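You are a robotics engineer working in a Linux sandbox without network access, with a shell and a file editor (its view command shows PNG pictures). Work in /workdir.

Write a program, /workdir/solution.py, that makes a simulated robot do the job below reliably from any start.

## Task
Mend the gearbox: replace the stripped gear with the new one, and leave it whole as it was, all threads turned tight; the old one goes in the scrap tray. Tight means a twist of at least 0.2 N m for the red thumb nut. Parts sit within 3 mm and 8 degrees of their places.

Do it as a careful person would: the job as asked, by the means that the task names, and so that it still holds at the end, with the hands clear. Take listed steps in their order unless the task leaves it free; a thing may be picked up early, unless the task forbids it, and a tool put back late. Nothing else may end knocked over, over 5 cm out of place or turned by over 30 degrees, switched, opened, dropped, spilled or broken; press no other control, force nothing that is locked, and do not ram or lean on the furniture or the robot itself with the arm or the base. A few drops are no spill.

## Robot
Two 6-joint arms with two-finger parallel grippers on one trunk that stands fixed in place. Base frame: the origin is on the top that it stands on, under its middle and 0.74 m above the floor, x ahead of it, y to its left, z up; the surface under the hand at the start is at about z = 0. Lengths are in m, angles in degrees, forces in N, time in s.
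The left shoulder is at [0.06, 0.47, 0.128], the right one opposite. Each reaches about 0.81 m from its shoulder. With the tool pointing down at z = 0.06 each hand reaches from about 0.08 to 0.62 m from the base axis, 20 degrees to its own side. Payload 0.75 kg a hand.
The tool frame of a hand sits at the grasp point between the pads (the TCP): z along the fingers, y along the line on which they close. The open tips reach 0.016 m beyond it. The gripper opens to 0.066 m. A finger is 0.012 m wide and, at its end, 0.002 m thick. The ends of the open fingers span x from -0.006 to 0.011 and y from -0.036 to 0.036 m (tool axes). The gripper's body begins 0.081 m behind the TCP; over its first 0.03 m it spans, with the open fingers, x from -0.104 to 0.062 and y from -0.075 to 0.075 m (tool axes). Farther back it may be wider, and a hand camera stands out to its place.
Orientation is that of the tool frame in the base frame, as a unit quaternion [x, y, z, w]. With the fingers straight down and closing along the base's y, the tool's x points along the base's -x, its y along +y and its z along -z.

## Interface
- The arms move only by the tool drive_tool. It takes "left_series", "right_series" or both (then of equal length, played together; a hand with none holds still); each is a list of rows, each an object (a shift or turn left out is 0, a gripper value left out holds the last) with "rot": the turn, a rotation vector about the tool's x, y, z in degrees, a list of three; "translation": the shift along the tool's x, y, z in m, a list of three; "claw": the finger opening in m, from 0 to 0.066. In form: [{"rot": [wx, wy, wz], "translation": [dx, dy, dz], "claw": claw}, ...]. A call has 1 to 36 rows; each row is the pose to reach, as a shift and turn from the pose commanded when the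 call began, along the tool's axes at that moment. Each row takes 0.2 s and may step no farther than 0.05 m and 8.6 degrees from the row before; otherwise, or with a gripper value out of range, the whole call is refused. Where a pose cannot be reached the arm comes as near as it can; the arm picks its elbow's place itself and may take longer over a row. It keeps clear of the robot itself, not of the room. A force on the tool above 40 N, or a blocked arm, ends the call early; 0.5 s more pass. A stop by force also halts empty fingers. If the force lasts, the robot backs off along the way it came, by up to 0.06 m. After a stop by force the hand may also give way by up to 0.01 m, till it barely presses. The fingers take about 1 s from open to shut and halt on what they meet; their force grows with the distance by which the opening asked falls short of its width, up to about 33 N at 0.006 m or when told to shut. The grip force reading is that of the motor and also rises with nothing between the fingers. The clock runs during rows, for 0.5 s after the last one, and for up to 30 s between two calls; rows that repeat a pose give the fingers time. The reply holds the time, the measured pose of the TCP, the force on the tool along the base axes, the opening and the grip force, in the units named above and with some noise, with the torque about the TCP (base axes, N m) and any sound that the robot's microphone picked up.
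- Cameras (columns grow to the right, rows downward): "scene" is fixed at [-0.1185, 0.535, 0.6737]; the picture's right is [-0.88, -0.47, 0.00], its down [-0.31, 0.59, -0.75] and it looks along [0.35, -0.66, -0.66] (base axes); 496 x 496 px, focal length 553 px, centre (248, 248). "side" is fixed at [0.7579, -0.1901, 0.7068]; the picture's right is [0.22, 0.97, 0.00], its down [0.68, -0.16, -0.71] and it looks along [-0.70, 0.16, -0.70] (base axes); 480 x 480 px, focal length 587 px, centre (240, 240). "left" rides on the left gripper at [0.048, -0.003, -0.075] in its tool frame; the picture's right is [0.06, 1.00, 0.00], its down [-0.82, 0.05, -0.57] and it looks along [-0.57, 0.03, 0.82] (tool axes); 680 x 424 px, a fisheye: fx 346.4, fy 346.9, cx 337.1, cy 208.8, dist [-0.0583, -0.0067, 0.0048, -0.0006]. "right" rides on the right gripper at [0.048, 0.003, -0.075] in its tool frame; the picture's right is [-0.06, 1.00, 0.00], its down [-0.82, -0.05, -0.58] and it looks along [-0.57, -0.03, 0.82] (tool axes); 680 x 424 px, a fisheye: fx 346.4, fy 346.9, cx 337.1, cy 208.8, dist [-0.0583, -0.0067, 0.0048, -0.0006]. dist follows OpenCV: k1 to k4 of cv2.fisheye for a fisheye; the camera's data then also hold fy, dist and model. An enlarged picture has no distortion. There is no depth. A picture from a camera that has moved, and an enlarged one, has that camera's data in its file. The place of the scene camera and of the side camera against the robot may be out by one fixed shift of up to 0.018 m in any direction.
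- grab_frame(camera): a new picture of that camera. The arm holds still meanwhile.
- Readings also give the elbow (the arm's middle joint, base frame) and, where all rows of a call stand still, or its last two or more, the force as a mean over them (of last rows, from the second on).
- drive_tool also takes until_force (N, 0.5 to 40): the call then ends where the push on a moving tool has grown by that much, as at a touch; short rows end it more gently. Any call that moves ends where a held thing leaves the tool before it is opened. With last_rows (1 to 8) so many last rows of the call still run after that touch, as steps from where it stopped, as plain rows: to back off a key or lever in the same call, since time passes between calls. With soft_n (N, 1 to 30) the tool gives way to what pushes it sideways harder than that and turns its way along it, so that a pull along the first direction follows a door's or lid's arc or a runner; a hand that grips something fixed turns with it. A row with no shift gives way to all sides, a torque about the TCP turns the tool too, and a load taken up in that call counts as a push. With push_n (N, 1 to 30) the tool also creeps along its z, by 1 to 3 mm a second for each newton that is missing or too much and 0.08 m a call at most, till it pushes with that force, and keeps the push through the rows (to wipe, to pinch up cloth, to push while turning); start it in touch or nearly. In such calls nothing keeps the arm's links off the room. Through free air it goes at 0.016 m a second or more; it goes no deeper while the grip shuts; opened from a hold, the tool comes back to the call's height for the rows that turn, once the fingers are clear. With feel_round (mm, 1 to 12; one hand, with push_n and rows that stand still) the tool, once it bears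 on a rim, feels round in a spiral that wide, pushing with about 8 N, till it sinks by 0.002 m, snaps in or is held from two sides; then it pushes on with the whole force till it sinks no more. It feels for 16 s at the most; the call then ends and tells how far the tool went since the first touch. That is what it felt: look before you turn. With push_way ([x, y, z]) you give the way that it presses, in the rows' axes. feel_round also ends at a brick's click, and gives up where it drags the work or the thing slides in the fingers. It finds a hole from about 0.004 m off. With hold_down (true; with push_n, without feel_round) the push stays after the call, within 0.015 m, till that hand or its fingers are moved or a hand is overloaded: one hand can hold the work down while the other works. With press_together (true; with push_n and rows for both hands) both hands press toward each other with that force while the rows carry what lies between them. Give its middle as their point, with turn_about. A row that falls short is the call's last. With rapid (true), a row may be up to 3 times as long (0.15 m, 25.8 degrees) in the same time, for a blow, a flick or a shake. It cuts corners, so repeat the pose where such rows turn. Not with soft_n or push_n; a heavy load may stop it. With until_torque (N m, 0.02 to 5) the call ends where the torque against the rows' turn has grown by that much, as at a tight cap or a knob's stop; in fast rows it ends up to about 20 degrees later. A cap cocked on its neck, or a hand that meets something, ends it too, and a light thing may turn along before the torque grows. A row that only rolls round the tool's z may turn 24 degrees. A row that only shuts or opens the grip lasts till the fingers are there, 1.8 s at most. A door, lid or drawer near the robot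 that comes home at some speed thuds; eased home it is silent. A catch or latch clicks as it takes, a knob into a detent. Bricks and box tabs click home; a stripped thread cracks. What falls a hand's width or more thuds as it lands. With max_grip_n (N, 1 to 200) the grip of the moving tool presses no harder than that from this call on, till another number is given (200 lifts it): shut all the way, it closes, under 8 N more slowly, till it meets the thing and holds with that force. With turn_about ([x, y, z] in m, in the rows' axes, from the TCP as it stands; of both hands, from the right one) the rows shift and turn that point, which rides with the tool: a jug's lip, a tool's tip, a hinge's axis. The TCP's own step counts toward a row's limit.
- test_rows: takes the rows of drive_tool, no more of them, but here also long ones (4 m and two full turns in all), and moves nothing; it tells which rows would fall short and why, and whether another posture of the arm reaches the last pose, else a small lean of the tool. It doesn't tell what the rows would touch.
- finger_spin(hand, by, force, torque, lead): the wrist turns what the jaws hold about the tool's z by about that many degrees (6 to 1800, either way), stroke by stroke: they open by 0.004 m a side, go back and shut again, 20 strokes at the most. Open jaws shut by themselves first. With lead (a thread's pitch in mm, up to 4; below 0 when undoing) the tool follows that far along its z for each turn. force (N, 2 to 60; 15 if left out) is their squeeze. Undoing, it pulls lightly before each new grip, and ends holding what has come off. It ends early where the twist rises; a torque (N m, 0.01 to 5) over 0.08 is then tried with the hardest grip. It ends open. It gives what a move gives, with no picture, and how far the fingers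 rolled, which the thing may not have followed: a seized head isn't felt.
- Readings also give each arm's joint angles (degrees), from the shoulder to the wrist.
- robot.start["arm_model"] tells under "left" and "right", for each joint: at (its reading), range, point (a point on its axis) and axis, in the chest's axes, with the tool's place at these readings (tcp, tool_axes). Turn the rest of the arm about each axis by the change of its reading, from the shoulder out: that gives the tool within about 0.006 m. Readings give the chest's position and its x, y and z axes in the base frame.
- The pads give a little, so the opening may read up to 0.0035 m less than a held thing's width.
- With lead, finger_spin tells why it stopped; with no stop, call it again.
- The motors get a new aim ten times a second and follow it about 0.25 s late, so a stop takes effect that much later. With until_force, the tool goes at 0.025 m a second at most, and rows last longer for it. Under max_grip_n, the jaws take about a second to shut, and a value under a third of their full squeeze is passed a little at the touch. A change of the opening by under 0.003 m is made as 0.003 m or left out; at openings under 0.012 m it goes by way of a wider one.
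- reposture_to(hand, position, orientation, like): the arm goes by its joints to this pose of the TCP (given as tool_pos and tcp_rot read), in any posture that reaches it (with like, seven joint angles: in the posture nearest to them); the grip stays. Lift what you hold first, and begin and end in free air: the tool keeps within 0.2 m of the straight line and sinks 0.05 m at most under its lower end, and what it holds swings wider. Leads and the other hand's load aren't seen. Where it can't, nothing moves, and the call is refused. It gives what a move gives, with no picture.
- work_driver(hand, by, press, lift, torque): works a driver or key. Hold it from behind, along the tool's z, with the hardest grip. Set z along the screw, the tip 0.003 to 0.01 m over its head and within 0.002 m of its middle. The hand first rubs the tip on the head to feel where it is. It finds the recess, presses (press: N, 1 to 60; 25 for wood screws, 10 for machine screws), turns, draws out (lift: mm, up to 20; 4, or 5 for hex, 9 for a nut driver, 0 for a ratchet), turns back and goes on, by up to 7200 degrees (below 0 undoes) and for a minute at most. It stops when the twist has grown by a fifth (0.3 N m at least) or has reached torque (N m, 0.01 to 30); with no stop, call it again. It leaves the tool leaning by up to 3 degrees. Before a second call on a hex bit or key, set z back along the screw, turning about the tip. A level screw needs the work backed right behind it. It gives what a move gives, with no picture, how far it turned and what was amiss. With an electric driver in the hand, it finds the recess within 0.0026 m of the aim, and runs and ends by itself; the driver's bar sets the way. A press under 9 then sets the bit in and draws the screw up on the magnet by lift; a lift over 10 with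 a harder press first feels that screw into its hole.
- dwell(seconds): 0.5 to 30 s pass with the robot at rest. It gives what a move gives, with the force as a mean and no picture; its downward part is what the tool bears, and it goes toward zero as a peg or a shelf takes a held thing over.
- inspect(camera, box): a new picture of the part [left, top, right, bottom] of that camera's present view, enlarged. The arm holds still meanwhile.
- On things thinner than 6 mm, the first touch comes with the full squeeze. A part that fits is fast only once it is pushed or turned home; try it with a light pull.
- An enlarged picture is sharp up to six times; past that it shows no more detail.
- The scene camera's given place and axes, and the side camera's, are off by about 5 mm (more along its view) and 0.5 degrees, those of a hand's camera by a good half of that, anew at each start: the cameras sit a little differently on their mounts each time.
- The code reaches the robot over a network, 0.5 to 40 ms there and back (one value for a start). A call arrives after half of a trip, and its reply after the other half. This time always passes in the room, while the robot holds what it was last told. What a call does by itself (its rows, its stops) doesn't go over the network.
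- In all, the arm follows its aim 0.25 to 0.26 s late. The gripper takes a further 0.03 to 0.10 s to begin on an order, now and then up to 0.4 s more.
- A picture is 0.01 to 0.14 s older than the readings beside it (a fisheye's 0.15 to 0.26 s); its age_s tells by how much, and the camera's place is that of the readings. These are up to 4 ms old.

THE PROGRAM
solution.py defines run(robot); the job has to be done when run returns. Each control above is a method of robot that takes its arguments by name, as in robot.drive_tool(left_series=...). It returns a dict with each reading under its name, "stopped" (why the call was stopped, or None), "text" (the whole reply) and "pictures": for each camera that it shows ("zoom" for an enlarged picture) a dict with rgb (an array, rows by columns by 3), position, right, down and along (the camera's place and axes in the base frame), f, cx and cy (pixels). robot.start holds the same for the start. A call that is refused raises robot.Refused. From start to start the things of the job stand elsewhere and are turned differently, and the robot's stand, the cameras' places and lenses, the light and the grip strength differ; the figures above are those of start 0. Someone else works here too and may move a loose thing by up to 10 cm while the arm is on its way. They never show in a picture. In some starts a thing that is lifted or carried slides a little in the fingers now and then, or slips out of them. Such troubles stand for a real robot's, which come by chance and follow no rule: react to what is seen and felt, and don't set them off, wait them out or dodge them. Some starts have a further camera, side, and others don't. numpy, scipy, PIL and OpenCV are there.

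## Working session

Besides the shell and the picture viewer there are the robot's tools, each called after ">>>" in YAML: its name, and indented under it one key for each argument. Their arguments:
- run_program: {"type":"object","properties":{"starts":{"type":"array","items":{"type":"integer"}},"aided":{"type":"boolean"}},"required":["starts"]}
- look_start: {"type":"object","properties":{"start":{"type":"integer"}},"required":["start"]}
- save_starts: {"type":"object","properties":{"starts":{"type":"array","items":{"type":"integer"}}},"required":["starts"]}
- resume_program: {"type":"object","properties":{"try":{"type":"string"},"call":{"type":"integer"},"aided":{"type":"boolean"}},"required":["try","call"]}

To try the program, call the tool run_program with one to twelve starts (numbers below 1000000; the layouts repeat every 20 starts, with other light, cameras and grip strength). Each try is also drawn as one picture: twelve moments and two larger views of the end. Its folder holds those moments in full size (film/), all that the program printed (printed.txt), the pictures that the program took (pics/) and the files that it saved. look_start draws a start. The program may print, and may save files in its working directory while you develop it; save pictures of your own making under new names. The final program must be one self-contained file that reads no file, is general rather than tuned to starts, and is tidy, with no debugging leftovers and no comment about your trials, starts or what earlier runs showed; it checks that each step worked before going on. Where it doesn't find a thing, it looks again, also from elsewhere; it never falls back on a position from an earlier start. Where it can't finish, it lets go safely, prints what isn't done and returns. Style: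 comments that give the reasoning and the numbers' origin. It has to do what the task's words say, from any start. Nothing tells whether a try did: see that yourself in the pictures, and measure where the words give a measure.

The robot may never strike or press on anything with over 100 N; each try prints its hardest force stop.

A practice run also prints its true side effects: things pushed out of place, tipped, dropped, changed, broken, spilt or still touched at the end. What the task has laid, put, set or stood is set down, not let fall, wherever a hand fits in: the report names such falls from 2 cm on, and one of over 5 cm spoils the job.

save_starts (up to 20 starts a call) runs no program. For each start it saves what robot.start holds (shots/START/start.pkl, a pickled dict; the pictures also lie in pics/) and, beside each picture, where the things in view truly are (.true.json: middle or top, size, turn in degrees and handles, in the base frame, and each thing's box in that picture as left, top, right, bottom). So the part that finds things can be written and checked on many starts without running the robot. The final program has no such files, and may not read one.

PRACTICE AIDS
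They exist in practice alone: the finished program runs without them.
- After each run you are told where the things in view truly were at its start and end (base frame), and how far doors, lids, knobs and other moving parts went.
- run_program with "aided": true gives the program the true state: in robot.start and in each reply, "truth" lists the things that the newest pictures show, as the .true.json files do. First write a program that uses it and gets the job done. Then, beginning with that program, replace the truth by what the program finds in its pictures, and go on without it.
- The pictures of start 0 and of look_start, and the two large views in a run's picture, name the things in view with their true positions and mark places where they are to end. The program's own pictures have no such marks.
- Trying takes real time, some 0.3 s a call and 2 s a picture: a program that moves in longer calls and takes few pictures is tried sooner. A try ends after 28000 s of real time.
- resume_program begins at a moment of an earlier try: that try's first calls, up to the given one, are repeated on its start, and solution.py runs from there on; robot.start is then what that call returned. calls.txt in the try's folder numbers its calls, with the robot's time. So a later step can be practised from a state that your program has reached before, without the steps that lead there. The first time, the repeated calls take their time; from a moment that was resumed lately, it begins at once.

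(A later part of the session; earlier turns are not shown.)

View /tmp/m.png

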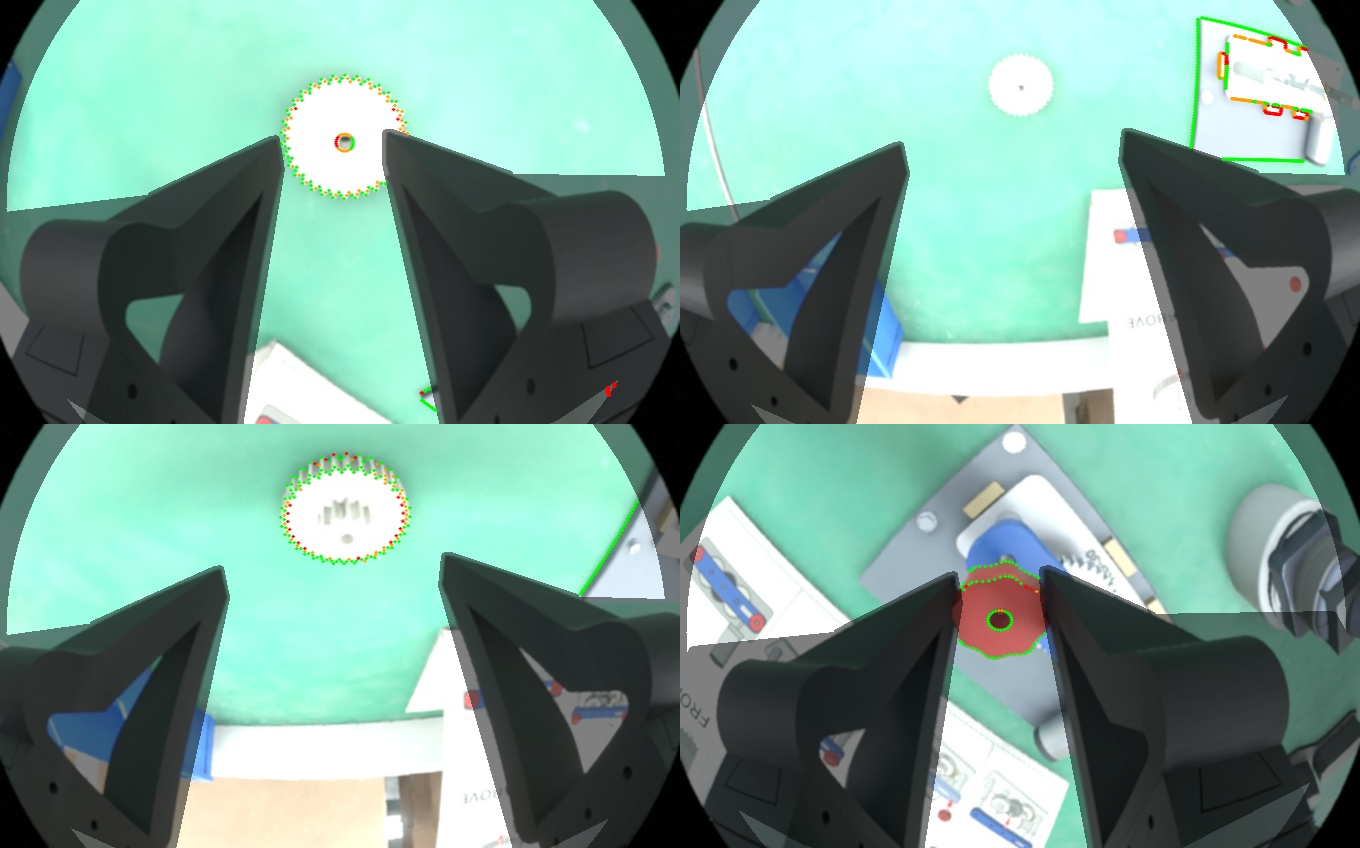

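```bash
cd /workdir; ls dev dev/src; wc -l dev/src/*; cat dev/final.sh; ls runs | tail -8
```

```text
dev:
an1.py
an2.py
an3.py
ba0.py
ba1.py
base0.py
build.sh
dbg.py
disc.py
drop.py
e1.py
e10.py
e11.py
e12.py
e13.py
e2.py
e3.py
e4.py
e5.py
e6.py
e7.py
e8.py
e9.py
ed.py
fall.py
final.sh
fing.py
fing2.py
fing3.py
full.py
geo.py
hv.py
hx.py
kin.py
last.sh
mksab.sh
mont.py
moved.py
mv.py
old
plan.py
plot.py
sab.py
src
t1.py
t2.py
tl.sh
xlib.py

dev/src:
10_geometry.py
20_view.py
30_models.py
50_arm.py
60_sight.py
70_plan.py
80_job.py
   154 dev/src/10_geometry.py
   226 dev/src/20_view.py
   235 dev/src/30_models.py
   241 dev/src/50_arm.py
   439 dev/src/60_sight.py
   272 dev/src/70_plan.py
   625 dev/src/80_job.py
  2192 total
#!/bin/bash
# final.sh [out]: sources without the DEV lines -> solution.py
cd /workdir; python3 - "$1" <<'PY'
import glob,re,sys
s=''.join(open(f).read() for f in sorted(glob.glob('dev/src/*.py')))
s=''.join(l for l in s.splitlines(True) if not l.rstrip().endswith('# DEV'))
s=re.sub(r'\n{4,}','\n\n\n',s)
open(sys.argv[1] or 'solution.py','w').write(s)
compile(s,'s','exec')
PY
048_start15
048_start48
048_start51
049_start104
049_start15
049_start32
049_start48
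049_start51
```

```bash
cd /workdir/dev; cat src/10_geometry* src/20_*
```

```text
"""Mends the gearbox: takes off the nuts, the bridge and the gears, scraps the stripped gear and builds it all up again.

A part finds its pin from 2.5 mm off at the most, while the arm's readings are
some millimetres and degrees out. So everything is found with the two hand
cameras, by fitting the outlines of known shapes. Each picture that shows the
gearbox also calibrates the arm that took it, and a held part is seen again in
the fingers before it is placed. The program keeps its own model of the arms'
joints, so that it can plan within their limits and make up for their friction.

Every step checks its result. After a mishap (a part moved, slid or fell) the
step is taken up again from what the pictures then show.

Lengths are in metres and angles in radians. A pose is a 4 x 4 matrix, in the
base frame unless another is named.
"""
from collections import namedtuple

import cv2
import numpy as np
from scipy import ndimage
from scipy.spatial.transform import Rotation

UP = np.array([0.0, 0.0, 1.0])
DEG = np.pi / 180


class Trouble(Exception):
    """A step did not work. The caller tries again or gives the job up."""


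# ---------------------------------------------------------------- rigid motions

def frame(turn=None, at=(0, 0, 0)):
    """4 x 4 pose from a rotation matrix and a position."""
    pose = np.eye(4)
    if turn is not None:
        pose[:3, :3] = turn
    pose[:3, 3] = at
    return pose


def rotation(vector):
    return cv2.Rodrigues(np.asarray(vector, float))[0]


def rotvec(matrix):
    return Rotation.from_matrix(matrix[:3, :3]).as_rotvec()


def swing_onto(a, b):
    """The shortest rotation that takes one unit vector to another."""
    axis = np.cross(a, b)
    return rotation(axis * np.arctan2(norm(axis), a @ b) / (norm(axis) + 1e-12))


def flat(x, y, z=0.0, yaw=0.0):
    """Pose of something that stands level, turned by yaw."""
    return frame(rotation([0, 0, yaw]), (x, y, z))


def yaw_of(pose):
    return np.arctan2(pose[1, 0] - pose[0, 1], pose[0, 0] + pose[1, 1])


def tilt_of(pose):
    return np.arccos(np.clip(pose[2, 2], -1, 1))


def inverse(pose):
    return frame(pose[:3, :3].T, -pose[:3, :3].T @ pose[:3, 3])


def carry(pose, points):
    return np.asarray(points, float) @ pose[:3, :3].T + pose[:3, 3]


def raised(pose, height):
    return frame(pose[:3, :3], pose[:3, 3] + height * UP)


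def levelled(pose):
    """The pose without its tilt, where that is no more than a picture's error."""
    return flat(*pose[:3, 3], yaw_of(pose)) if tilt_of(pose) < 5 * DEG else pose


def nudged(pose, step):
    """The pose shifted by step[:3] and turned about its own origin by step[3:]."""
    return frame(rotation(step[3:6]) @ pose[:3, :3], pose[:3, 3] + step[:3])


def gap(goal, pose):
    """The step that nudged() needs to bring pose to goal."""
    return np.r_[goal[:3, 3] - pose[:3, 3], rotvec(goal[:3, :3] @ pose[:3, :3].T)]


def pieces_of(step, shift, turn):
    """Into how many pieces a step must be cut, if each may shift and turn only so far."""
    return int(max(1, np.ceil(norm(step[:3]) / shift), np.ceil(norm(step[3:]) / turn)))


def squared_up(matrix):
    u, _, v = np.linalg.svd(np.asarray(matrix, float))
    return u @ v


def norm(v):
    return np.linalg.norm(v, axis=-1)


def unit(v):
    return v / norm(v)


def wrapped(angle, period=2 * np.pi):
    return (angle + period / 2) % period - period / 2


def jacobian(fun, x, step=1e-5):
    base = fun(x)
    return base, np.stack([(fun(x + step * e) - base) / step for e in np.eye(len(x))], -1)


def lattice(*axes):
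    """All combinations of the axes' values, one to a row."""
    return np.stack(np.meshgrid(*axes, indexing="ij"), -1).reshape(-1, len(axes)).astype(float)


def span(reach, step):
    """Values from -reach to reach, with 0 among them."""
    n = int(np.ceil(reach / step - 1e-9))
    return np.arange(-n, n + 1) * step


class Belief:
    """One joint Gaussian estimate of all that the pictures calibrate, in named blocks."""

    def __init__(self):
        self.x, self.cov, self.blocks = np.zeros(0), np.zeros((0, 0)), {}

    def add(self, name, spread):
        self.blocks[name] = slice(len(self.x), len(self.x) + len(spread))
        self.x, self.cov = np.pad(self.x, (0, len(spread))), np.pad(self.cov, (0, len(spread)))
        self.loosen(name, spread)

    def of(self, name, x=None):
        return (self.x if x is None else x)[self.blocks[name]]

    def loosen(self, name, spread, keep=1.0):
        """Keeps that share of a block's value and adds fresh uncertainty to it."""
        block = self.blocks[name]
        self.x[block] *= keep
        self.cov[block] *= keep
        self.cov[:, block] *= keep
        self.cov[block, block] += np.diag(np.square(spread))


# ---------------------------------------------------------------- pictures

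class View:
    """One picture with its lens. `pose` is the camera's place: as read, until a better one is known."""

    def __init__(self, picture):
        self.rgb = cv2.GaussianBlur(picture["rgb"].astype(np.float32), (0, 0), 0.6)
        self.size = np.array(self.rgb.shape[1::-1])
        axes = np.array([picture["right"], picture["down"], picture["along"]]).T
        self.pose = frame(squared_up(axes), picture["position"])
        self.focal = np.array([picture["f"], picture.get("fy", picture["f"])])
        self.centre = np.array([picture["cx"], picture["cy"]]) - 0.5  # array indices name the pixels' middles
        self.dist = picture["dist"] if picture.get("model") == "fisheye" else None
        self.free = np.ones(self.rgb.shape[:2], np.uint8)
        self.fits = []  # DEV
        if self.dist is not None:
            # The fisheye's round border lies about 345 px from its centre.
            self.free[:] = 0
            cv2.circle(self.free, tuple(int(c) for c in self.centre), 330, 1, -1)

    def _bend(self, angle):
        a, k = angle * angle, self.dist
        return 1 + a * (k[0] + a * (k[1] + a * (k[2] + a * k[3])))

    def pixels(self, points):
        """Where points, given in the camera's frame, lie in the picture."""
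        xy, z = points[..., :2], points[..., 2:]
        if self.dist is None:
            return self.centre + self.focal * xy / np.maximum(z, 1e-4)
        radius = norm(xy)[..., None] + 1e-12
        angle = np.minimum(np.arctan2(radius, z), 1.5)
        return self.centre + self.focal * xy / radius * angle * self._bend(angle)

    def project(self, points):
        """The same for points in the base frame."""
        return self.pixels(carry(inverse(self.pose), points))

    def ground(self, pixels, height):
        """Where the pixels' rays meet the level plane at that height."""
        xy = (np.asarray(pixels, float) - self.centre) / self.focal
        radius = norm(xy)[..., None] + 1e-12
        angle = np.arctan(radius)
        if self.dist is not None:
            for _ in range(8):
                angle = radius / self._bend(angle)
        rays = np.concatenate([xy / radius * np.sin(angle), np.cos(angle)], -1) @ self.pose[:3, :3].T
        return self.pose[:3, 3] + rays * (height - self.pose[2, 3]) / np.minimum(rays[..., 2:], -1e-3)

    def colours(self, pixels):
        p = np.asarray(pixels, np.float32).reshape(-1, 2)
        grid = np.pad(p, ((0, -len(p) % 256), (0, 0))).reshape(-1, 256, 2)  # remap wants a picture-shaped map
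        found = cv2.remap(self.rgb, grid, None, cv2.INTER_LINEAR, borderMode=cv2.BORDER_REPLICATE)
        return found.reshape(-1, 3)[:len(p)].reshape(np.shape(pixels)[:-1] + (3,))

    def shows(self, pixels, margin=3):
        """Which pixels lie in the picture and are not hidden by the hand or its load."""
        inside = np.all((pixels >= margin) & (pixels < self.size - margin), -1)
        p = np.clip(pixels, 0, self.size - 1).astype(int)
        return inside & (self.free[p[..., 1], p[..., 0]] > 0)

    def hide(self, points, grow=3):
        """Marks the convex hull of points (base frame) as hidden."""
        hull = cv2.convexHull(np.clip(self.project(points), -5000, 5000).astype(np.int32))
        cv2.fillConvexPoly(self.free, hull, 0)
        cv2.polylines(self.free, [hull], True, 0, 2 * grow)


# Colours are judged by ratios, since brightness and cast differ between cameras. The
# limits, here and further on, lie between the values sampled from pictures of each thing.

def light(rgb):
    return rgb.mean(-1) + 8  # the offset keeps grain in the shadows from passing for a hue


def tint(rgb, name):
    """How strongly a colour leans to a hue, whatever the brightness (grey is 0)."""
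    r, g, b = rgb[..., 0], rgb[..., 1], rgb[..., 2]
    # The mat's green is a bluish one. So is the bridge's blue where that channel is burnt out: it turns toward cyan.
    lead = {"green": lambda: np.minimum((g - r) / 2, (g - b) * 2),
            "blue": lambda: np.minimum(b - r, (b - g) * np.where(b > 248, 4, 1)),
            "red": lambda: r - np.maximum(g, b), "yellow": lambda: np.minimum(r, g) - b}[name]()
    return lead / np.minimum(light(rgb), 150)  # what is brighter is mostly glare, which adds white but no hue


def is_mat(rgb):
    """The green mat covers the bench, and nothing else on it is green."""
    return (tint(rgb, "green") > 0.12) & (light(rgb) > 35)


# ---------------------------------------------------------------- fitting outlines

# Kinds of edge: the mix of red, green and blue that falls from inside to
# outside, and a test of the colours on the two sides. The further kind "any"
# takes whatever change of colour it meets.
EDGE_KINDS = {
    "on_mat": ((0.5, -1, 0.5), lambda i, o: is_mat(o) & (tint(i, "green") < 0.6 * tint(o, "green"))),
    "pale": ((0.33, 0.34, 0.33), lambda i, o: (light(i) > np.minimum(1.3 * light(o), 250)) & (tint(i, "yellow") < 0.2)
             & (np.maximum(tint(o, "blue"), tint(o, "red")) < 0.3)),
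    "brass": ((0.5, 0.5, -1), lambda i, o: (tint(i, "yellow") > 0.08) & (tint(o, "yellow") < 0.6 * tint(i, "yellow"))),
    "blue": ((-0.5, -0.5, 1), lambda i, o: (tint(i, "blue") > 0.25) & (tint(o, "blue") < 0.6 * tint(i, "blue"))),
    "red": ((1, -0.5, -0.5), lambda i, o: (tint(i, "red") > 0.3) & (tint(o, "red") < 0.5 * tint(i, "red"))),
    "dark": ((-0.33, -0.34, -0.33), lambda i, o: light(o) > 1.25 * light(i)),
}


class Edges:
    """Points on a model's edges, each with its tangent, its outward side and its kind."""

    FIELDS = ("points", "along", "out", "kind")

    def __init__(self, pieces):
        for k, name in enumerate(self.FIELDS):
            setattr(self, name, np.concatenate([piece[k] for piece in pieces]))

    def only(self, keep):
        return Edges([[getattr(self, name)[keep] for name in self.FIELDS]])

    def moved(self, pose):
        turn = pose[:3, :3].T
        return carry(pose, self.points), self.along @ turn, self.out @ turn, self.kind


def edge_piece(points, along, out, kind):
    along, out = np.broadcast_to(along, points.shape), np.broadcast_to(out, points.shape)
    return points, along, out, np.array([kind] * len(points), object)


def line_edge(a, b, out, kind, spacing=0.003):
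    a, b = np.asarray(a, float), np.asarray(b, float)
    n = max(2, int(norm(b - a) / spacing))
    return edge_piece(a + (np.arange(n)[:, None] + 0.5) / n * (b - a), unit(b - a), np.array(out, float), kind)


def radial(angles):
    return np.c_[np.cos(angles), np.sin(angles), 0 * angles]


def hole_edge(centre, radius, n=12):
    out = radial(np.arange(n) * 2 * np.pi / n)
    return edge_piece(centre + radius * out, np.cross(UP, out), -out, "any")


def seek_edges(view, edges, reach):
    """Searches across edges (camera frame). Gives the pixels found, their normals, and which were found and shown."""
    at = view.pixels(edges.points)
    along = view.pixels(edges.points + 1e-4 * edges.along) - at
    along /= norm(along)[:, None] + 1e-12
    normal = np.c_[-along[:, 1], along[:, 0]]
    normal *= np.sign(np.sum(normal * (view.pixels(edges.points + 1e-4 * edges.out) - at), 1))[:, None]
    # Half-pixel steps; the slope is taken over 2 px and the two sides' colours 2.5 px away.
    offsets = np.arange(-reach - 3, reach + 3.01, 0.5)
    across = at[:, None] + offsets[:, None] * normal[:, None]
    profile = sum(view.colours(across + s * along[:, None]) for s in (-0.8, 0, 0.8)) / 3
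    slope, allowed = np.zeros((len(at), len(offsets) - 10)), np.zeros((len(at), len(offsets) - 10), bool)
    for kind in set(edges.kind):
        these = edges.kind == kind
        p = profile[these]
        change = p[:, 3:-7] - p[:, 7:-3]
        if kind == "any":
            slope[these], allowed[these] = norm(change) / np.sqrt(3), True
        else:
            mix, test = EDGE_KINDS[kind]
            slope[these], allowed[these] = change @ np.array(mix, np.float32), test(p[:, :-10], p[:, 10:])
    offsets = offsets[5:-5]
    peak = (slope[:, 1:-1] >= slope[:, :-2]) & (slope[:, 1:-1] > slope[:, 2:]) & (slope[:, 1:-1] > 3)
    score = slope[:, 1:-1] * (peak & allowed[:, 1:-1]) / (1 + (offsets[1:-1] / reach) ** 2)
    rows, best = np.arange(len(at)), score.argmax(1) + 1
    a, b, c = (slope[rows, best + k] for k in (-1, 0, 1))
    shift = offsets[best] + 0.25 * (a - c) / np.minimum(a - 2 * b + c, -1e-6)
    found = at + np.clip(shift, -reach, reach)[:, None] * normal
    shown = view.shows(at) & (profile.min((1, 2)) < 240)  # where all is burnt out to white, no edge can show
    return found, normal, (score.max(1) > 0) & view.shows(found) & shown, shown


class Fit:
    """Result of fit_edges: parameters, their covariance, and how many and what share of the edges were met."""

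    def __init__(self, x, cov, met=0, share=0.0):
        self.x, self.cov, self.met, self.share = x, cov, met, share


def fit_edges(view, models, place, x, cov, reaches, guess=None):
    """Moves rigid bodies until their edges lie on the picture's.

    place(x) gives each body's pose in the camera's frame, and its model gives
    its Edges as an eye at some place sees them. x and cov are the prior;
    `reaches` are the search ranges in pixels, round by round.
    """
    prior, mean = np.linalg.inv(cov), x
    x = np.array(x if guess is None else guess, float)
    for reach in reaches:
        poses = place(x)
        bodies = [model(inverse(pose)[:3, 3]) for model, pose in zip(models, poses)]
        found, normal, valid, shown = seek_edges(view, Edges([b.moved(p) for b, p in zip(bodies, poses)]), reach)
        if valid.sum() < 8:
            return Fit(mean, cov)

        def misses(v):
            points = np.vstack([carry(pose, body.points) for body, pose in zip(bodies, place(v))])
            return np.sum((view.pixels(points) - found) * normal, 1)

        miss, slope = jacobian(misses, x)
        for scale in np.maximum(0.5, reach * np.array([0.5, 0.3, 0.15])):
            # Robust weights: a wrong edge far from the model has almost no pull.
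            # Neighbouring samples share their errors, so each counts as 1.5 px at best.
            weight = valid / (1 + (miss / scale) ** 2) ** 2 / max(scale, 1.5) ** 2
            information = slope.T @ (slope * weight[:, None]) + prior
            x = x - np.linalg.solve(information, slope.T @ (weight * miss) + prior @ (x - mean))
            miss = misses(x)
    met = valid & (np.abs(miss) < 1.0)
    fit = Fit(x, np.linalg.inv(information), int(met.sum()), met.sum() / max(shown.sum(), 1))
    fit.debug = (view.pixels(np.vstack([carry(p, b.points) for b, p in zip(bodies, place(x))])), valid, shown, miss)  # DEV
    return fit


def outline_scores(view, edges, poses, across):
    """For each pose (camera frame): how plainly the colour changes across the model's edges, from 0 to 1."""
    samples = np.stack([edges.points - across * edges.out, edges.points + across * edges.out])
    at = view.pixels(np.einsum("nij,kpj->knpi", poses[:, :3, :3], samples, optimize=True) + poses[:, None, :3, 3])
    inside, outside = view.colours(at)
    change, shown = norm(inside - outside), view.shows(at).all(0)
    plainness = change / (change + 0.3 * light(inside + outside))
    # A pose that shows few of its edges must not win by chance.
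    return (plainness * shown).sum(1) / (shown.sum(1) + 0.15 * len(edges.points))
```

```bash
cd /workdir/dev; cat src/30_models.py src/50_arm.py
```

```text
# ---------------------------------------------------------------- solids

# A solid is an upright prism with a rounded rectangle as its plan:
# (x, y, half length, half width, rounding radius, bottom, top). The rounding
# adds to the rectangle, so a cylinder has half sizes of zero.

def pillar(x, y, radius, bottom, top):
    return x, y, 0.0, 0.0, radius, bottom, top


def block(x0, x1, y0, y1, bottom, top):
    return (x0 + x1) / 2, (y0 + y1) / 2, (x1 - x0) / 2, (y1 - y0) / 2, 0.0, bottom, top


def plan_distances(solids, points):
    """Seen from above: the distance of each point (column) from each solid (row); below zero inside."""
    s = np.asarray(solids, float)[:, None]
    side = np.abs(points[:, :2] - s[..., :2]) - s[..., 2:4]
    return norm(np.maximum(side, 0)) + np.minimum(side.max(-1), 0) - s[..., 4]


def hidden_by(solids, eye, points, margin=0.001):
    """Which points the solids hide from an eye above them: each sight line is tried at several heights."""
    hidden = np.zeros(len(points), bool)
    ray = (eye - points) / np.maximum(eye[2] - points[:, 2:], 1e-3)
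    for x, y, dx, dy, radius, bottom, top in solids:
        heights = np.linspace(bottom, top, 2 + int((top - bottom) / 0.004))[:, None]
        climb = heights - points[:, 2]
        side = np.abs(points[:, :2] + climb[..., None] * ray[:, :2] - (x, y)) - (dx, dy)
        hidden |= ((climb > 0.0015) & (heights < eye[2]) & (norm(np.maximum(side, 0)) < radius + margin)).any(0)
    return hidden


def skin(solids, spacing=0.008):
    """Points on the upper and lower rims of the solids."""
    points = []
    for x, y, dx, dy, radius, bottom, top in solids:
        out = radial(np.arange(24) * 15 * DEG + 0.01)[:, :2]
        corners = (x, y) + np.sign(out) * (dx, dy) + radius * out
        for a, b in zip(corners, np.roll(corners, -1, 0)):
            line = np.linspace(a, b, int(np.ceil(norm(b - a) / spacing)), endpoint=False)
            points += [(*p, z) for p in line for z in (bottom, top)]
    return np.array(points)


def box_outline(eye, centre, half, top, bottom, kind, corner=0.0, spacing=0.003):
    """Outline of a level box: its foot on the sides that face the eye, its top on the others."""
    pieces = []
    for axis in (0, 1):
        for sign in (-1, 1):
            out, along = sign * np.eye(3)[axis], np.eye(3)[1 - axis] * (half[1 - axis] - corner - 0.0005)
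            middle = np.r_[centre, 0] + out * half[axis]
            middle[2] = bottom if (eye - middle) @ out > 0 else top
            pieces.append(line_edge(middle - along, middle + along, out, kind, spacing))
    return pieces


# ---------------------------------------------------------------- the gearbox

# All sizes in this section and the next were measured in close pictures.
# Gearbox frame: on the bench under the bridge's middle, y along the bridge
# toward the motor's end, x toward the motor's side.
STUD_Y, STUD_TOP, POST_TOP = (0.084, -0.084), 0.092, 0.065
SHAFT_Y, SHAFT_TOP, SHOULDER_Z = (0.034, -0.002, -0.038), 0.076, (0.020, 0.031, 0.042)
BRIDGE_TOP = 0.074
FIXTURE = [block(-0.044, 0.099, -0.126, 0.126, 0.0, 0.008),  # plate
           block(-0.044, 0.042, -0.126, 0.126, 0.0, 0.014)]  # blocks and bolts
CASE_SOLIDS = [pillar(0, y, 0.0075, 0.014, POST_TOP) for y in STUD_Y] \
    + [pillar(0, y, 0.003, POST_TOP, STUD_TOP) for y in STUD_Y] \
    + [pillar(0, y, 0.007, 0.014, z) for y, z in zip(SHAFT_Y, SHOULDER_Z)] \
    + [pillar(0, y, 0.003, z, SHAFT_TOP) for y, z in zip(SHAFT_Y, SHOULDER_Z)] \
    + [block(0.028, 0.095, 0.046, 0.079, 0.010, 0.043), block(-0.013, 0.028, 0.057, 0.067, 0.020, 0.031)]  # motor, worm
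# The robot's own camera mast, and an arm's foot with the room that the robot's guard keeps round it.
MAST = [pillar(0, 0, 0.046, 0, 0.035), pillar(0, 0, 0.035, 0, 0.075), pillar(0, 0, 0.022, 0, 0.9)]
FOOT = [pillar(0, 0, 0.118, 0, 0.03), pillar(0, 0, 0.092, 0, 0.17)]
# The six brass blocks leave the case 1.4 mm of play each way: (x, y, half sizes).
BLOCKS = [(x, y, 0.0042, 0.0133) for x in (-0.0374, 0.0374) for y in (-0.026, 0.026)] \
    + [(0.0, y, 0.0123, 0.0042) for y in (-0.1035, 0.1035)]


def fixture_edges(eye):
    pieces = box_outline(eye, (0.0275, 0), (0.0714, 0.1259), 0.007, 0.002, "on_mat")
    for x, y, dx, dy in BLOCKS:
        pieces += box_outline(eye, (x, y), (dx, dy), 0.0145, 0.0145, "brass", spacing=0.002)
    return Edges(pieces)


def case_edges(eye):
    return Edges(box_outline(eye, (0, 0), (0.032, 0.098), 0.014, 0.014, "pale", 0.008, 0.002))


# ---------------------------------------------------------------- the loose parts

# A part's frame lies in the middle of its underside, with z up.

class Wheel:
    """A toothed or lobed disc with a bore. Its teeth reach from the height `foot` up to `thickness`.

    `profile` is half a tooth: (radius, share of the pitch from its middle).
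    """

    def __init__(self, teeth, profile, foot, thickness, solids, bore, **sizes):
        self.__dict__.update(sizes)
        self.period, self.foot, self.thickness = 2 * np.pi / teeth, foot, thickness
        self.solids, self.height = solids, solids[-1][-1]
        self.plan, self.bore = solids[:1], [hole_edge(self.height * UP, bore, 24)] if bore else []
        radius, share = np.array(profile).T
        self.radii = np.tile(np.r_[radius[::-1], radius], teeth)
        self.angles = (np.arange(teeth)[:, None] + np.r_[-share[::-1], share]).ravel() * self.period
        corners = self.radii[:, None] * radial(self.angles)
        step = np.roll(corners, -1, 0) - corners
        along = step / norm(step)[:, None]
        self.rim = Edges([edge_piece(corners + step / 2, along, np.cross(along, UP), "any")])

    def edges(self, eye):
        """The upper rim and the bore, and the lower rim where the sight line passes the teeth."""
        probe = self.rim.points + 0.0003 * self.rim.out
        sight = probe + np.linspace(0, (self.thickness - self.foot) / eye[2], 8)[:, None, None] * (eye - probe)
        rim = np.interp(np.arctan2(sight[..., 1], sight[..., 0]), self.angles, self.radii, period=2 * np.pi)
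        facing = np.sum((eye - probe) * self.rim.out, 1) > 0.1 * eye[2]
        foot = self.rim.only((norm(sight[..., :2]) > rim).all(0) & facing)
        edges = Edges([foot.moved(flat(0, 0, self.foot)), self.rim.moved(flat(0, 0, self.thickness))] + self.bore)
        return edges.only(~hidden_by(self.solids[1:], eye, edges.points)) if self.solids[1:] else edges


# `across` is the width where the fingers take it, `tip_height` how high their
# ends stay over its underside, and `grip_height` the middle of what they touch.
# A gear is taken by its pinion or hexagon hub, which no neighbour covers.
TEETH = 34, [(0.0265, 0.125), (0.0237, 0.37)]
LOBES = 8, [(0.0139, 0.04), (0.0139, 0.13), (0.0132, 0.27), (0.0127, 0.42)]
GEAR = Wheel(*TEETH, 0.0, 0.010, [pillar(0, 0, 0.0265, 0, 0.010), pillar(0, 0, 0.012, 0.010, 0.022)], 0.0033,
             across=0.019, tip_height=0.0118, grip_height=0.017, pin_top=SHAFT_TOP)
NUT = Wheel(*LOBES, 0.006, 0.015, [pillar(0, 0, 0.014, 0, 0.015)], 0.0033,
            across=0.026, tip_height=0.0025, grip_height=0.0105, pin_top=STUD_TOP)
# The same, fallen upside down: the gear stands on its hub and is taken by its rim, and
# the nut shows its collar. On this side the bores are countersunk and have no crisp edge.
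GEAR.upturned = Wheel(*TEETH, 0.012, 0.022, [pillar(0, 0, 0.0265, 0, 0.022)], None,
                      across=0.050, tip_height=0.0125, grip_height=0.017)
NUT.upturned = Wheel(*LOBES, 0.0, 0.009, [pillar(0, 0, 0.014, 0, 0.009), pillar(0, 0, 0.008, 0.009, 0.015)], None,
                     across=0.026, tip_height=0.0015, grip_height=0.005)


class Bridge:
    """The bearing bridge, along y. Its label lies toward +y, and its holes fit that way only."""
    period, foot, thickness, height = 2 * np.pi, 0.0, 0.009, 0.009
    across, tip_height, grip_height, pin_top = 0.030, 0.0013, 0.005, STUD_TOP
    solids = plan = [(0, 0, 0.005, 0.088, 0.010, 0, 0.009)]
    label, beside_label = (lattice(x, 0.059 + span(0.008, 0.004), [0.009]) for x in ([-0.002, 0.002], [-0.01, 0.01]))
    holes = [hole_edge(np.array([0, y, 0.009]), 0.0034) for y in STUD_Y + SHAFT_Y]

    def edges(self, eye):
        out = radial(np.arange(7.5, 360, 15) * DEG)
        corners = np.sign(out) * (0.005, 0.088, 0) + 0.010 * out
        corners[:, 2] = np.where(np.sum((eye - corners) * out, 1) > 0, 0.0005, 0.0085)
        return Edges(box_outline(eye, (0, 0), (0.015, 0.098), 0.0085, 0.0005, "blue", 0.010) + self.holes
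                     + [edge_piece(corners, np.cross(UP, out), out, "blue")])


class Tray:
    period, height, thickness, floor = np.pi, 0.030, 0.030, 0.004
    plan = [block(-0.065, 0.065, -0.055, 0.055, 0, 0.03)]
    solids = [block(x, x + 0.006, -0.055, 0.055, 0, 0.03) for x in (-0.065, 0.059)] \
        + [block(-0.065, 0.065, y, y + 0.006, 0, 0.03) for y in (-0.055, 0.049)]

    def edges(self, eye):
        return Edges(box_outline(eye, (0, 0), (0.065, 0.055), 0.030, 0.0, "red", 0.004, 0.004))


BRIDGE, TRAY = Bridge(), Tray()
BRIDGE.upturned = BRIDGE


def turned_over(model, pose):
    """The same place of a part, with its other face counted as the top."""
    return pose @ frame(rotation([0, np.pi, 0]), model.height * UP)


# ---------------------------------------------------------------- the hand

# The finger's outline in the tool frame, triangulated from pictures at several
# openings: (x, y outward from the pad's face, z).
TIP_FRONT, TIP_BACK = (0.0087, -0.0001, 0.0152), (-0.0012, -0.0001, 0.0152)
OUTER_EDGE = (0.0087, 0.0018, 0.0152), (0.0135, 0.0122, -0.0088)
INNER_EDGE_END = (-0.0142, 0.0035, -0.0208)
TIP = np.array([0.0037, 0.0, 0.0156])  # the middle between the fingers' ends
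TIP_HALF_WIDTH = 0.005
# Sections of a finger, (z, x from, x to, y from, y to), and the boxes of the
# hand's body, (x, y and z ranges), both read from side views.
FINGER_SECTIONS = np.array([(0.0156, -0.0012, 0.0087, 0, 0.002), (-0.039, -0.021, 0.023, 0.005, 0.025),
                            (-0.050, -0.023, 0.031, 0.006, 0.0265), (-0.072, -0.016, 0.024, 0.007, 0.0265)])
BODY_BOXES = [((-0.016, 0.025), (-0.075, 0.075), (-0.100, -0.070)),  # rail
              ((0.025, 0.064), (-0.012, 0.012), (-0.092, -0.068)),  # camera
              ((-0.110, -0.036), (-0.025, 0.025), (-0.142, -0.096)),  # housing on the back
              ((-0.036, 0.030), (-0.030, 0.030), (-0.230, -0.085))]  # motor and wrist


def box_points(box):
    return lattice(*[np.linspace(a, b, 2 + int((b - a) / d)) for (a, b), d in zip(box, (0.014, 0.014, 0.05))])


def finger_points(z):
    """Points all round a finger's section, closer together than a stud is thick."""
    sides = [np.interp(-z, -FINGER_SECTIONS[:, 0], column) for column in FINGER_SECTIONS.T[1:]]
    return skin([block(*sides, z, z)], 0.005)[::2]


BODY_POINTS = np.vstack([box_points(box) for box in BODY_BOXES])
FINGER_SKIN = np.vstack([finger_points(z) for z in np.linspace(0.0156, -0.072, 23)])


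def on_finger(points, side, width):
    return (np.asarray(points, float) + (0, width / 2, 0)) * (1, side, 1)


def finger_edges(width):
    pieces = []
    for side in (-1, 1):
        front, back, end, a, b = on_finger([TIP_FRONT, TIP_BACK, INNER_EDGE_END, *OUTER_EDGE], side, width)
        pieces += [line_edge(a, b, (0.5, side * 0.5, 0.5), "dark", 0.001),
                   line_edge(front - [0.001, 0, 0], back + [0.001, 0, 0], (0, -side * 0.7, 0.7), "dark", 0.0007),
                   line_edge(back, end, (-0.7, -side * 0.7, 0), "dark", 0.0015)]
    return Edges(pieces)


def hide_fingers(view, tool, width):
    """Masks both fingers, each as a blade and a root."""
    blade = [TIP_FRONT, TIP_BACK, OUTER_EDGE[0], (0.0165, 0.019, -0.024), (-0.0175, 0.0044, -0.030),
             (-0.0285, 0.0075, -0.060)]
    root = [(0.0165, 0.005, -0.024), (0.020, 0.005, -0.032), (0.020, 0.030, -0.032), (0.020, 0.070, -0.032),
            (-0.0285, 0.0075, -0.060), (0.015, 0.070, -0.068), (0.015, 0.008, -0.068)]
    for side in (-1, 1):
        for shape in (blade, root):
            view.hide(carry(tool, on_finger(shape, side, width)))


# ---------------------------------------------------------------- the arms

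LOG = []  # DEV
def about(axis, angles):
    """Rotation matrices about the y (1) or z (2) axis, for any shape of angles."""
    a, b = (axis + 1) % 3, (axis + 2) % 3
    turn = np.zeros(np.shape(angles) + (3, 3))
    turn[..., axis, axis] = 1
    turn[..., a, a] = turn[..., b, b] = np.cos(angles)
    turn[..., b, a] = np.sin(angles)
    turn[..., a, b] = -turn[..., b, a]
    return turn


def hand_turn(yaw, lean=0.0):
    """Tool orientation. At yaw 0 the fingers close along y and the camera is on the -x side.

    A lean turns the tool about the closing line, so the pads stay upright;
    above zero it moves the wrist away from the camera's side.
    """
    return about(2, yaw) @ about(1, np.pi + np.asarray(lean))


class Chain:
    """Kinematics of one arm (waist, shoulder, elbow, roll, pitch, roll), sized from the robot's own model."""

    JOINTS = [0, 1, 3, 4, 5, 6]  # the third of the seven readings is a dummy
    # The robot's guard against itself halts the waist at 77 degrees and the elbow
    # from 154, and near zero pitch the two rolls fall into line. Plans keep clear of all three.
    WAIST_LIMIT, ELBOW_LIMIT, LEAST_PITCH = 75 * DEG, 148 * DEG, 15 * DEG

    def __init__(self, start, side):
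        model = start["arm_model"][side]
        points = np.array(model["point"])[self.JOINTS]
        self.shoulder = points[1] + start["chest position"]
        self.sense = np.sign(model["axis"][0][2])
        upper = points[2] - points[1]
        self.upper, self.fore, self.hand = norm(upper), norm(points[4] - points[2]), norm(model["tcp"] - points[4])
        ahead = np.cross(model["axis"][1], UP)
        self.crook = np.arctan2(upper @ ahead, upper[2]) - model["at"][1] * DEG
        self.low, self.high = (np.radians(model["range"])[self.JOINTS] + (4 * DEG, -4 * DEG)).T
        self.high[0], self.high[2], self.low[4] = self.WAIST_LIMIT, self.ELBOW_LIMIT, self.LEAST_PITCH

    def links(self, q):
        """The elbow's and the wrist's places and the tool's orientation."""
        waist = about(2, self.sense * q[0])
        forearm = waist @ about(1, q[1] + q[2])
        elbow = self.shoulder + self.upper * waist @ (np.sin(q[1] + self.crook), 0, np.cos(q[1] + self.crook))
        turn = forearm @ about(2, self.sense * q[3]) @ about(1, q[4]) @ about(2, self.sense * q[5])
        return elbow, elbow + self.fore * forearm[:, 2], turn

    def pose(self, q):
        _, wrist, turn = self.links(q)
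        return frame(turn, wrist + self.hand * turn[:, 2])

    def joints(self, poses):
        """Joint angles, elbow up, for one pose or a stack. Out of reach, the arm comes out straight."""
        x, y, z = np.moveaxis(poses[..., :3, 3] - self.hand * poses[..., :3, 2] - self.shoulder, -1, 0)
        a, b, waist = self.upper, self.fore, np.arctan2(y, x)
        bend = np.arccos(np.clip((x * x + y * y + z * z - a * a - b * b) / (2 * a * b), -1, 1))
        rise = np.arctan2(np.hypot(x, y), z) - np.arctan2(b * np.sin(bend), a + b * np.cos(bend))
        w = np.swapaxes(about(2, waist) @ about(1, rise + bend), -1, -2) @ poses[..., :3, :3]
        rolls = np.arctan2(w[..., 1, 2], w[..., 0, 2]), np.arctan2(w[..., 2, 1], -w[..., 2, 0])
        return np.stack([self.sense * waist, rise - self.crook, bend + self.crook,
                         self.sense * rolls[0], np.arccos(np.clip(w[..., 2, 2], -1, 1)), self.sense * rolls[1]], -1)

    def allows(self, q, leeway=0.0, roll=80 * DEG):
        """Whether the arm works well at these angles. Only a hand that points sideways needs more forearm `roll`."""
        bent = q[..., 2] - self.crook > 25 * DEG - 10 * leeway  # a nearly straight arm cannot correct its reach
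        return np.all((q >= self.low - leeway) & (q <= self.high + leeway), -1) & bent & (np.abs(q[..., 3]) < roll)


class Arm:
    """Moves one arm by its joints, allowing for their friction and for what the pictures calibrate.

    The true joint angles are the read ones plus offsets that stay the same
    through a job. What these do not explain is a small "local" error of the
    tool's pose, which is forgotten as the hand moves on.
    """

    LOCAL = np.r_[[0.0006] * 3, [0.15 * DEG] * 3]

    def __init__(self, robot, side, belief):
        self.robot, self.side, self.belief = robot, side, belief
        self.chain = Chain(robot.start, side)
        # The robot's data allow the hand some millimetres and 2 to 6 degrees, so most of that must lie
        # in the wrist. They allow the camera about 3 mm and 0.3 degrees on its mount.
        belief.add((side, "joints"), np.radians([0.6, 0.6, 0.7, 2.5, 2.5, 2.5]))
        belief.add((side, "mount"), [0.003] * 3 + [0.005] * 3)
        belief.add((side, "local"), self.LOCAL)
        self.sign = s = 1 if side == "left" else -1
        # The camera's place on the hand, from the robot's data; the two hands mirror each other.
        axes = [[s * 0.060, -0.8165, -0.5743], [0.9982, s * 0.049, s * 0.0347], [0, -0.5753, 0.818]]
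        self.mount = frame(squared_up(axes), (0.0477, -s * 0.003, -0.075))
        self.q = self.goal = None
        self.note(robot.start)
        self.aim, self.aim_known = self.q + self.sag(self.q), False
        # How far an aim must lead before its joint slides, backward and forward; every free move refines it.
        self.slip = np.outer((-1, 1), np.radians([0.15, 0.9, 0.5, 0.15, 0.25, 0.25]))

    def note(self, reply):
        """Takes in a reply. Joint angles (read to 0.1 degree) and tool pose (0.1 mm) refine each other."""
        q = np.radians(reply[self.side + "_joint angles"])[Chain.JOINTS]
        read = frame(Rotation.from_quat(reply[self.side + "_tcp_rot"]).as_matrix(), reply[self.side + "_tool_pos"])
        miss, slope = jacobian(lambda v: np.repeat([1e4, 500], 3) * gap(read, self.chain.pose(v)), q)
        q -= np.linalg.solve(slope.T @ slope + np.eye(6) / (0.1 * DEG) ** 2, slope.T @ miss)
        if self.q is not None:
            keep = np.exp(-norm(q - self.q) / (40 * DEG))
            self.belief.loosen((self.side, "local"), self.LOCAL * np.sqrt(1 - keep ** 2), keep)
        self.q, self.width = q, reply[self.side + "_width"]
        short = "out of reach" in reply.get("text", "")
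        self.stopped = "was stopped by force" if reply.get("stopped") else "could not reach" if short else None
        self.force, self.torque = np.array(reply[self.side + "_force"]), np.array(reply[self.side + "_torque"])

    def tool_at(self, q, x=None):
        offsets, local = (self.belief.of((self.side, name), x) for name in ("joints", "local"))
        return nudged(self.chain.pose(q + offsets), local)

    @property
    def tool(self):
        return self.tool_at(self.q)

    def lens(self, x=None):
        """The camera's pose in the tool's frame."""
        return nudged(self.mount, self.belief.of((self.side, "mount"), x))

    def joints_for(self, goals):
        local = self.belief.of((self.side, "local"))
        goals = np.array(goals, float)
        goals[..., :3, :3] = rotation(-local[3:]) @ goals[..., :3, :3]
        goals[..., :3, 3] -= local[:3]
        return self.chain.joints(goals) - self.belief.of((self.side, "joints"))

    def play(self, aims, claw=None):
        """Sends joint aims as rows, cut finer where a step is more than a row may take.

        With a `claw`, the arm first eases off, so that the hand does not
        spring or creep, and the fingers move before the aims follow.
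        """
        path = [self.aim]
        for aim in ([] if claw is None else [self.eased()] * 2) + list(aims):
            step = gap(self.chain.pose(aim), self.chain.pose(path[-1]))
            # A row may take 0.05 m and 8.6 degrees, or 24 degrees if it only rolls.
            turn = 23 * DEG if np.array_equal(aim[:5], path[-1][:5]) else 8 * DEG
            path += list(np.linspace(path[-1], aim, 1 + pieces_of(step, 0.045, turn))[1:])
        for first in range(1, len(path), 36):
            origin, rows, turn = inverse(self.chain.pose(self.aim)), [], np.zeros(3)
            for aim in path[first:first + 36]:
                step = origin @ self.chain.pose(aim)
                short = rotvec(step)
                turn = min(short, short * (1 - 2 * np.pi / max(norm(short), 1e-9)), key=lambda v: norm(v - turn))
                rows.append({"translation": step[:3, 3].round(6).tolist(), "rot": np.degrees(turn).round(4).tolist()})
            if claw is not None and first == 1:
                next(row for before, row in zip(rows, rows[1:]) if row == before)["claw"] = float(claw)
            self.note(self.robot.drive_tool(**{self.side + "_series": rows}))
            self.aim = aim.copy()
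            LOG.append((self.side, np.array(path[first - 1:first + 36]), self.q, self.force, self.torque, self.width, self.stopped))  # DEV
            if self.stopped:
                self.aim, self.aim_known = self.q, False  # the robot now aims about where the tool stands
                return

    def restate_aim(self):
        """Rows count from the robot's last aim, which it never tells. In free air, this sets it outright."""
        pose = self.chain.pose(self.q + self.sag(self.q))
        try:
            self.note(self.robot.reposture_to(hand=self.side, position=pose[:3, 3].tolist(),
                                              orientation=Rotation.from_matrix(pose[:3, :3]).as_quat().tolist(),
                                              like=np.degrees(np.insert(self.q, 2, 0)).tolist()))
            self.aim, self.aim_known = self.chain.joints(pose), True
        except self.robot.Refused:
            pass  # the guess is near enough to go on with, and the next crossing tries again

    def sag(self, q):
        """Aim minus angle that holds the arm's weight, from the shoulder's and the elbow's lag at many reaches."""
        upper, fore = np.sin(q[1] + self.chain.crook), np.sin(q[1] + q[2])
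        return np.radians([0, -0.85 * upper - 0.95 * fore, -0.3 * fore, 0, 0, 0])

    def eased(self):
        """The aim in the middle of the joints' friction, at which the tool pushes on nothing."""
        return self.q + self.sag(self.q) + self.slip.mean(0)

    def give(self):
        """How far to aim past a touch for a light push: half a degree at the shoulder or elbow, some 3 to 6 N."""
        rates = (self.joints_for(raised(self.tool, 0.001)) - self.q)[1:3] / 0.001
        return np.clip(0.5 * DEG / np.abs(rates).max(), 0.0015, 0.004)

    def follow(self, path, touching=False, rest=2, claw=None):
        """Leads the joints along a path, each aim running ahead of its joint by the slip.

        With a `claw` the fingers move first. At the end `rest` rows hold still,
        and unless the tool is `touching` something, the lag left refines the slip.
        """
        self.goal, stands, way, aims = self.tool_at(path[-1]), self.q, np.full(6, -1), []
        lead = (self.aim if claw is None else self.eased()) - self.q - self.sag(self.q)
        lead = np.clip(lead, *(self.slip + 0.15 * np.outer((1, -1), self.slip[1] - self.slip[0])))
        for q in path:
            # A joint is left alone over a step too small for it to make.
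            moves = np.abs(q - stands) > np.radians([0.04, 0.06, 0.06, 0.12, 0.12, 0.2])
            way, stands = np.where(moves, q > stands, way), np.where(moves, q, stands)
            lead = np.where(moves, self.slip[way, range(6)], lead)
            if not aims and len(path) > 1:
                # Take up the slack first, so that all joints start together.
                aims.append(self.q + self.sag(self.q) + lead)
            aims.append(stands + self.sag(stands) + lead)
        self.play(aims + aims[-1:] * rest, claw)
        if not touching and not self.stopped:
            lag = self.aim - self.q - self.sag(self.q)
            for j in np.flatnonzero(way >= 0):
                self.slip[way[j], j] += 0.5 * (lag[j] - self.slip[way[j], j])
            lack = np.maximum(self.slip[0] - self.slip[1] + 0.1 * DEG, 0)
            self.slip += np.outer((-0.5, 0.5), lack)

    def line(self, goal, step=0.02, **options):
        """Moves the tool straight to a pose, `step` metres to a row."""
        start = self.tool
        way = gap(goal, start)
        n = pieces_of(way, step, 6 * DEG)
        self.follow(self.joints_for([nudged(start, way * (k + 1) / n) for k in range(n)]), **options)

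    def settle(self, goal, across=0.0008, tries=6):
        """Works the tool onto a pose in free air. Says whether it is there, to `across` sideways."""
        for n in range(tries + 1):
            miss = gap(goal @ frame(at=TIP), self.tool @ frame(at=TIP))
            there = norm(miss[:2]) < across and abs(miss[2]) < 2 * across and norm(miss[3:]) < 0.4 * DEG + 5 * across
            if there or n == tries or self.stopped:
                return there
            self.follow([self.joints_for(goal)])

    def grip(self, opening):
        self.play([], opening)

    def picture(self):
        """A new picture, with the fingers masked. It may be 0.26 s old, so the arm first rests for longer."""
        self.note(self.robot.dwell(seconds=0.5))
        view = View(self.robot.grab_frame(camera=self.side)["pictures"][self.side])
        view.arm, view.q, view.width = self, self.q, self.width
        view.pose = self.tool @ self.lens()
        hide_fingers(view, self.tool, self.width)
        return view
```

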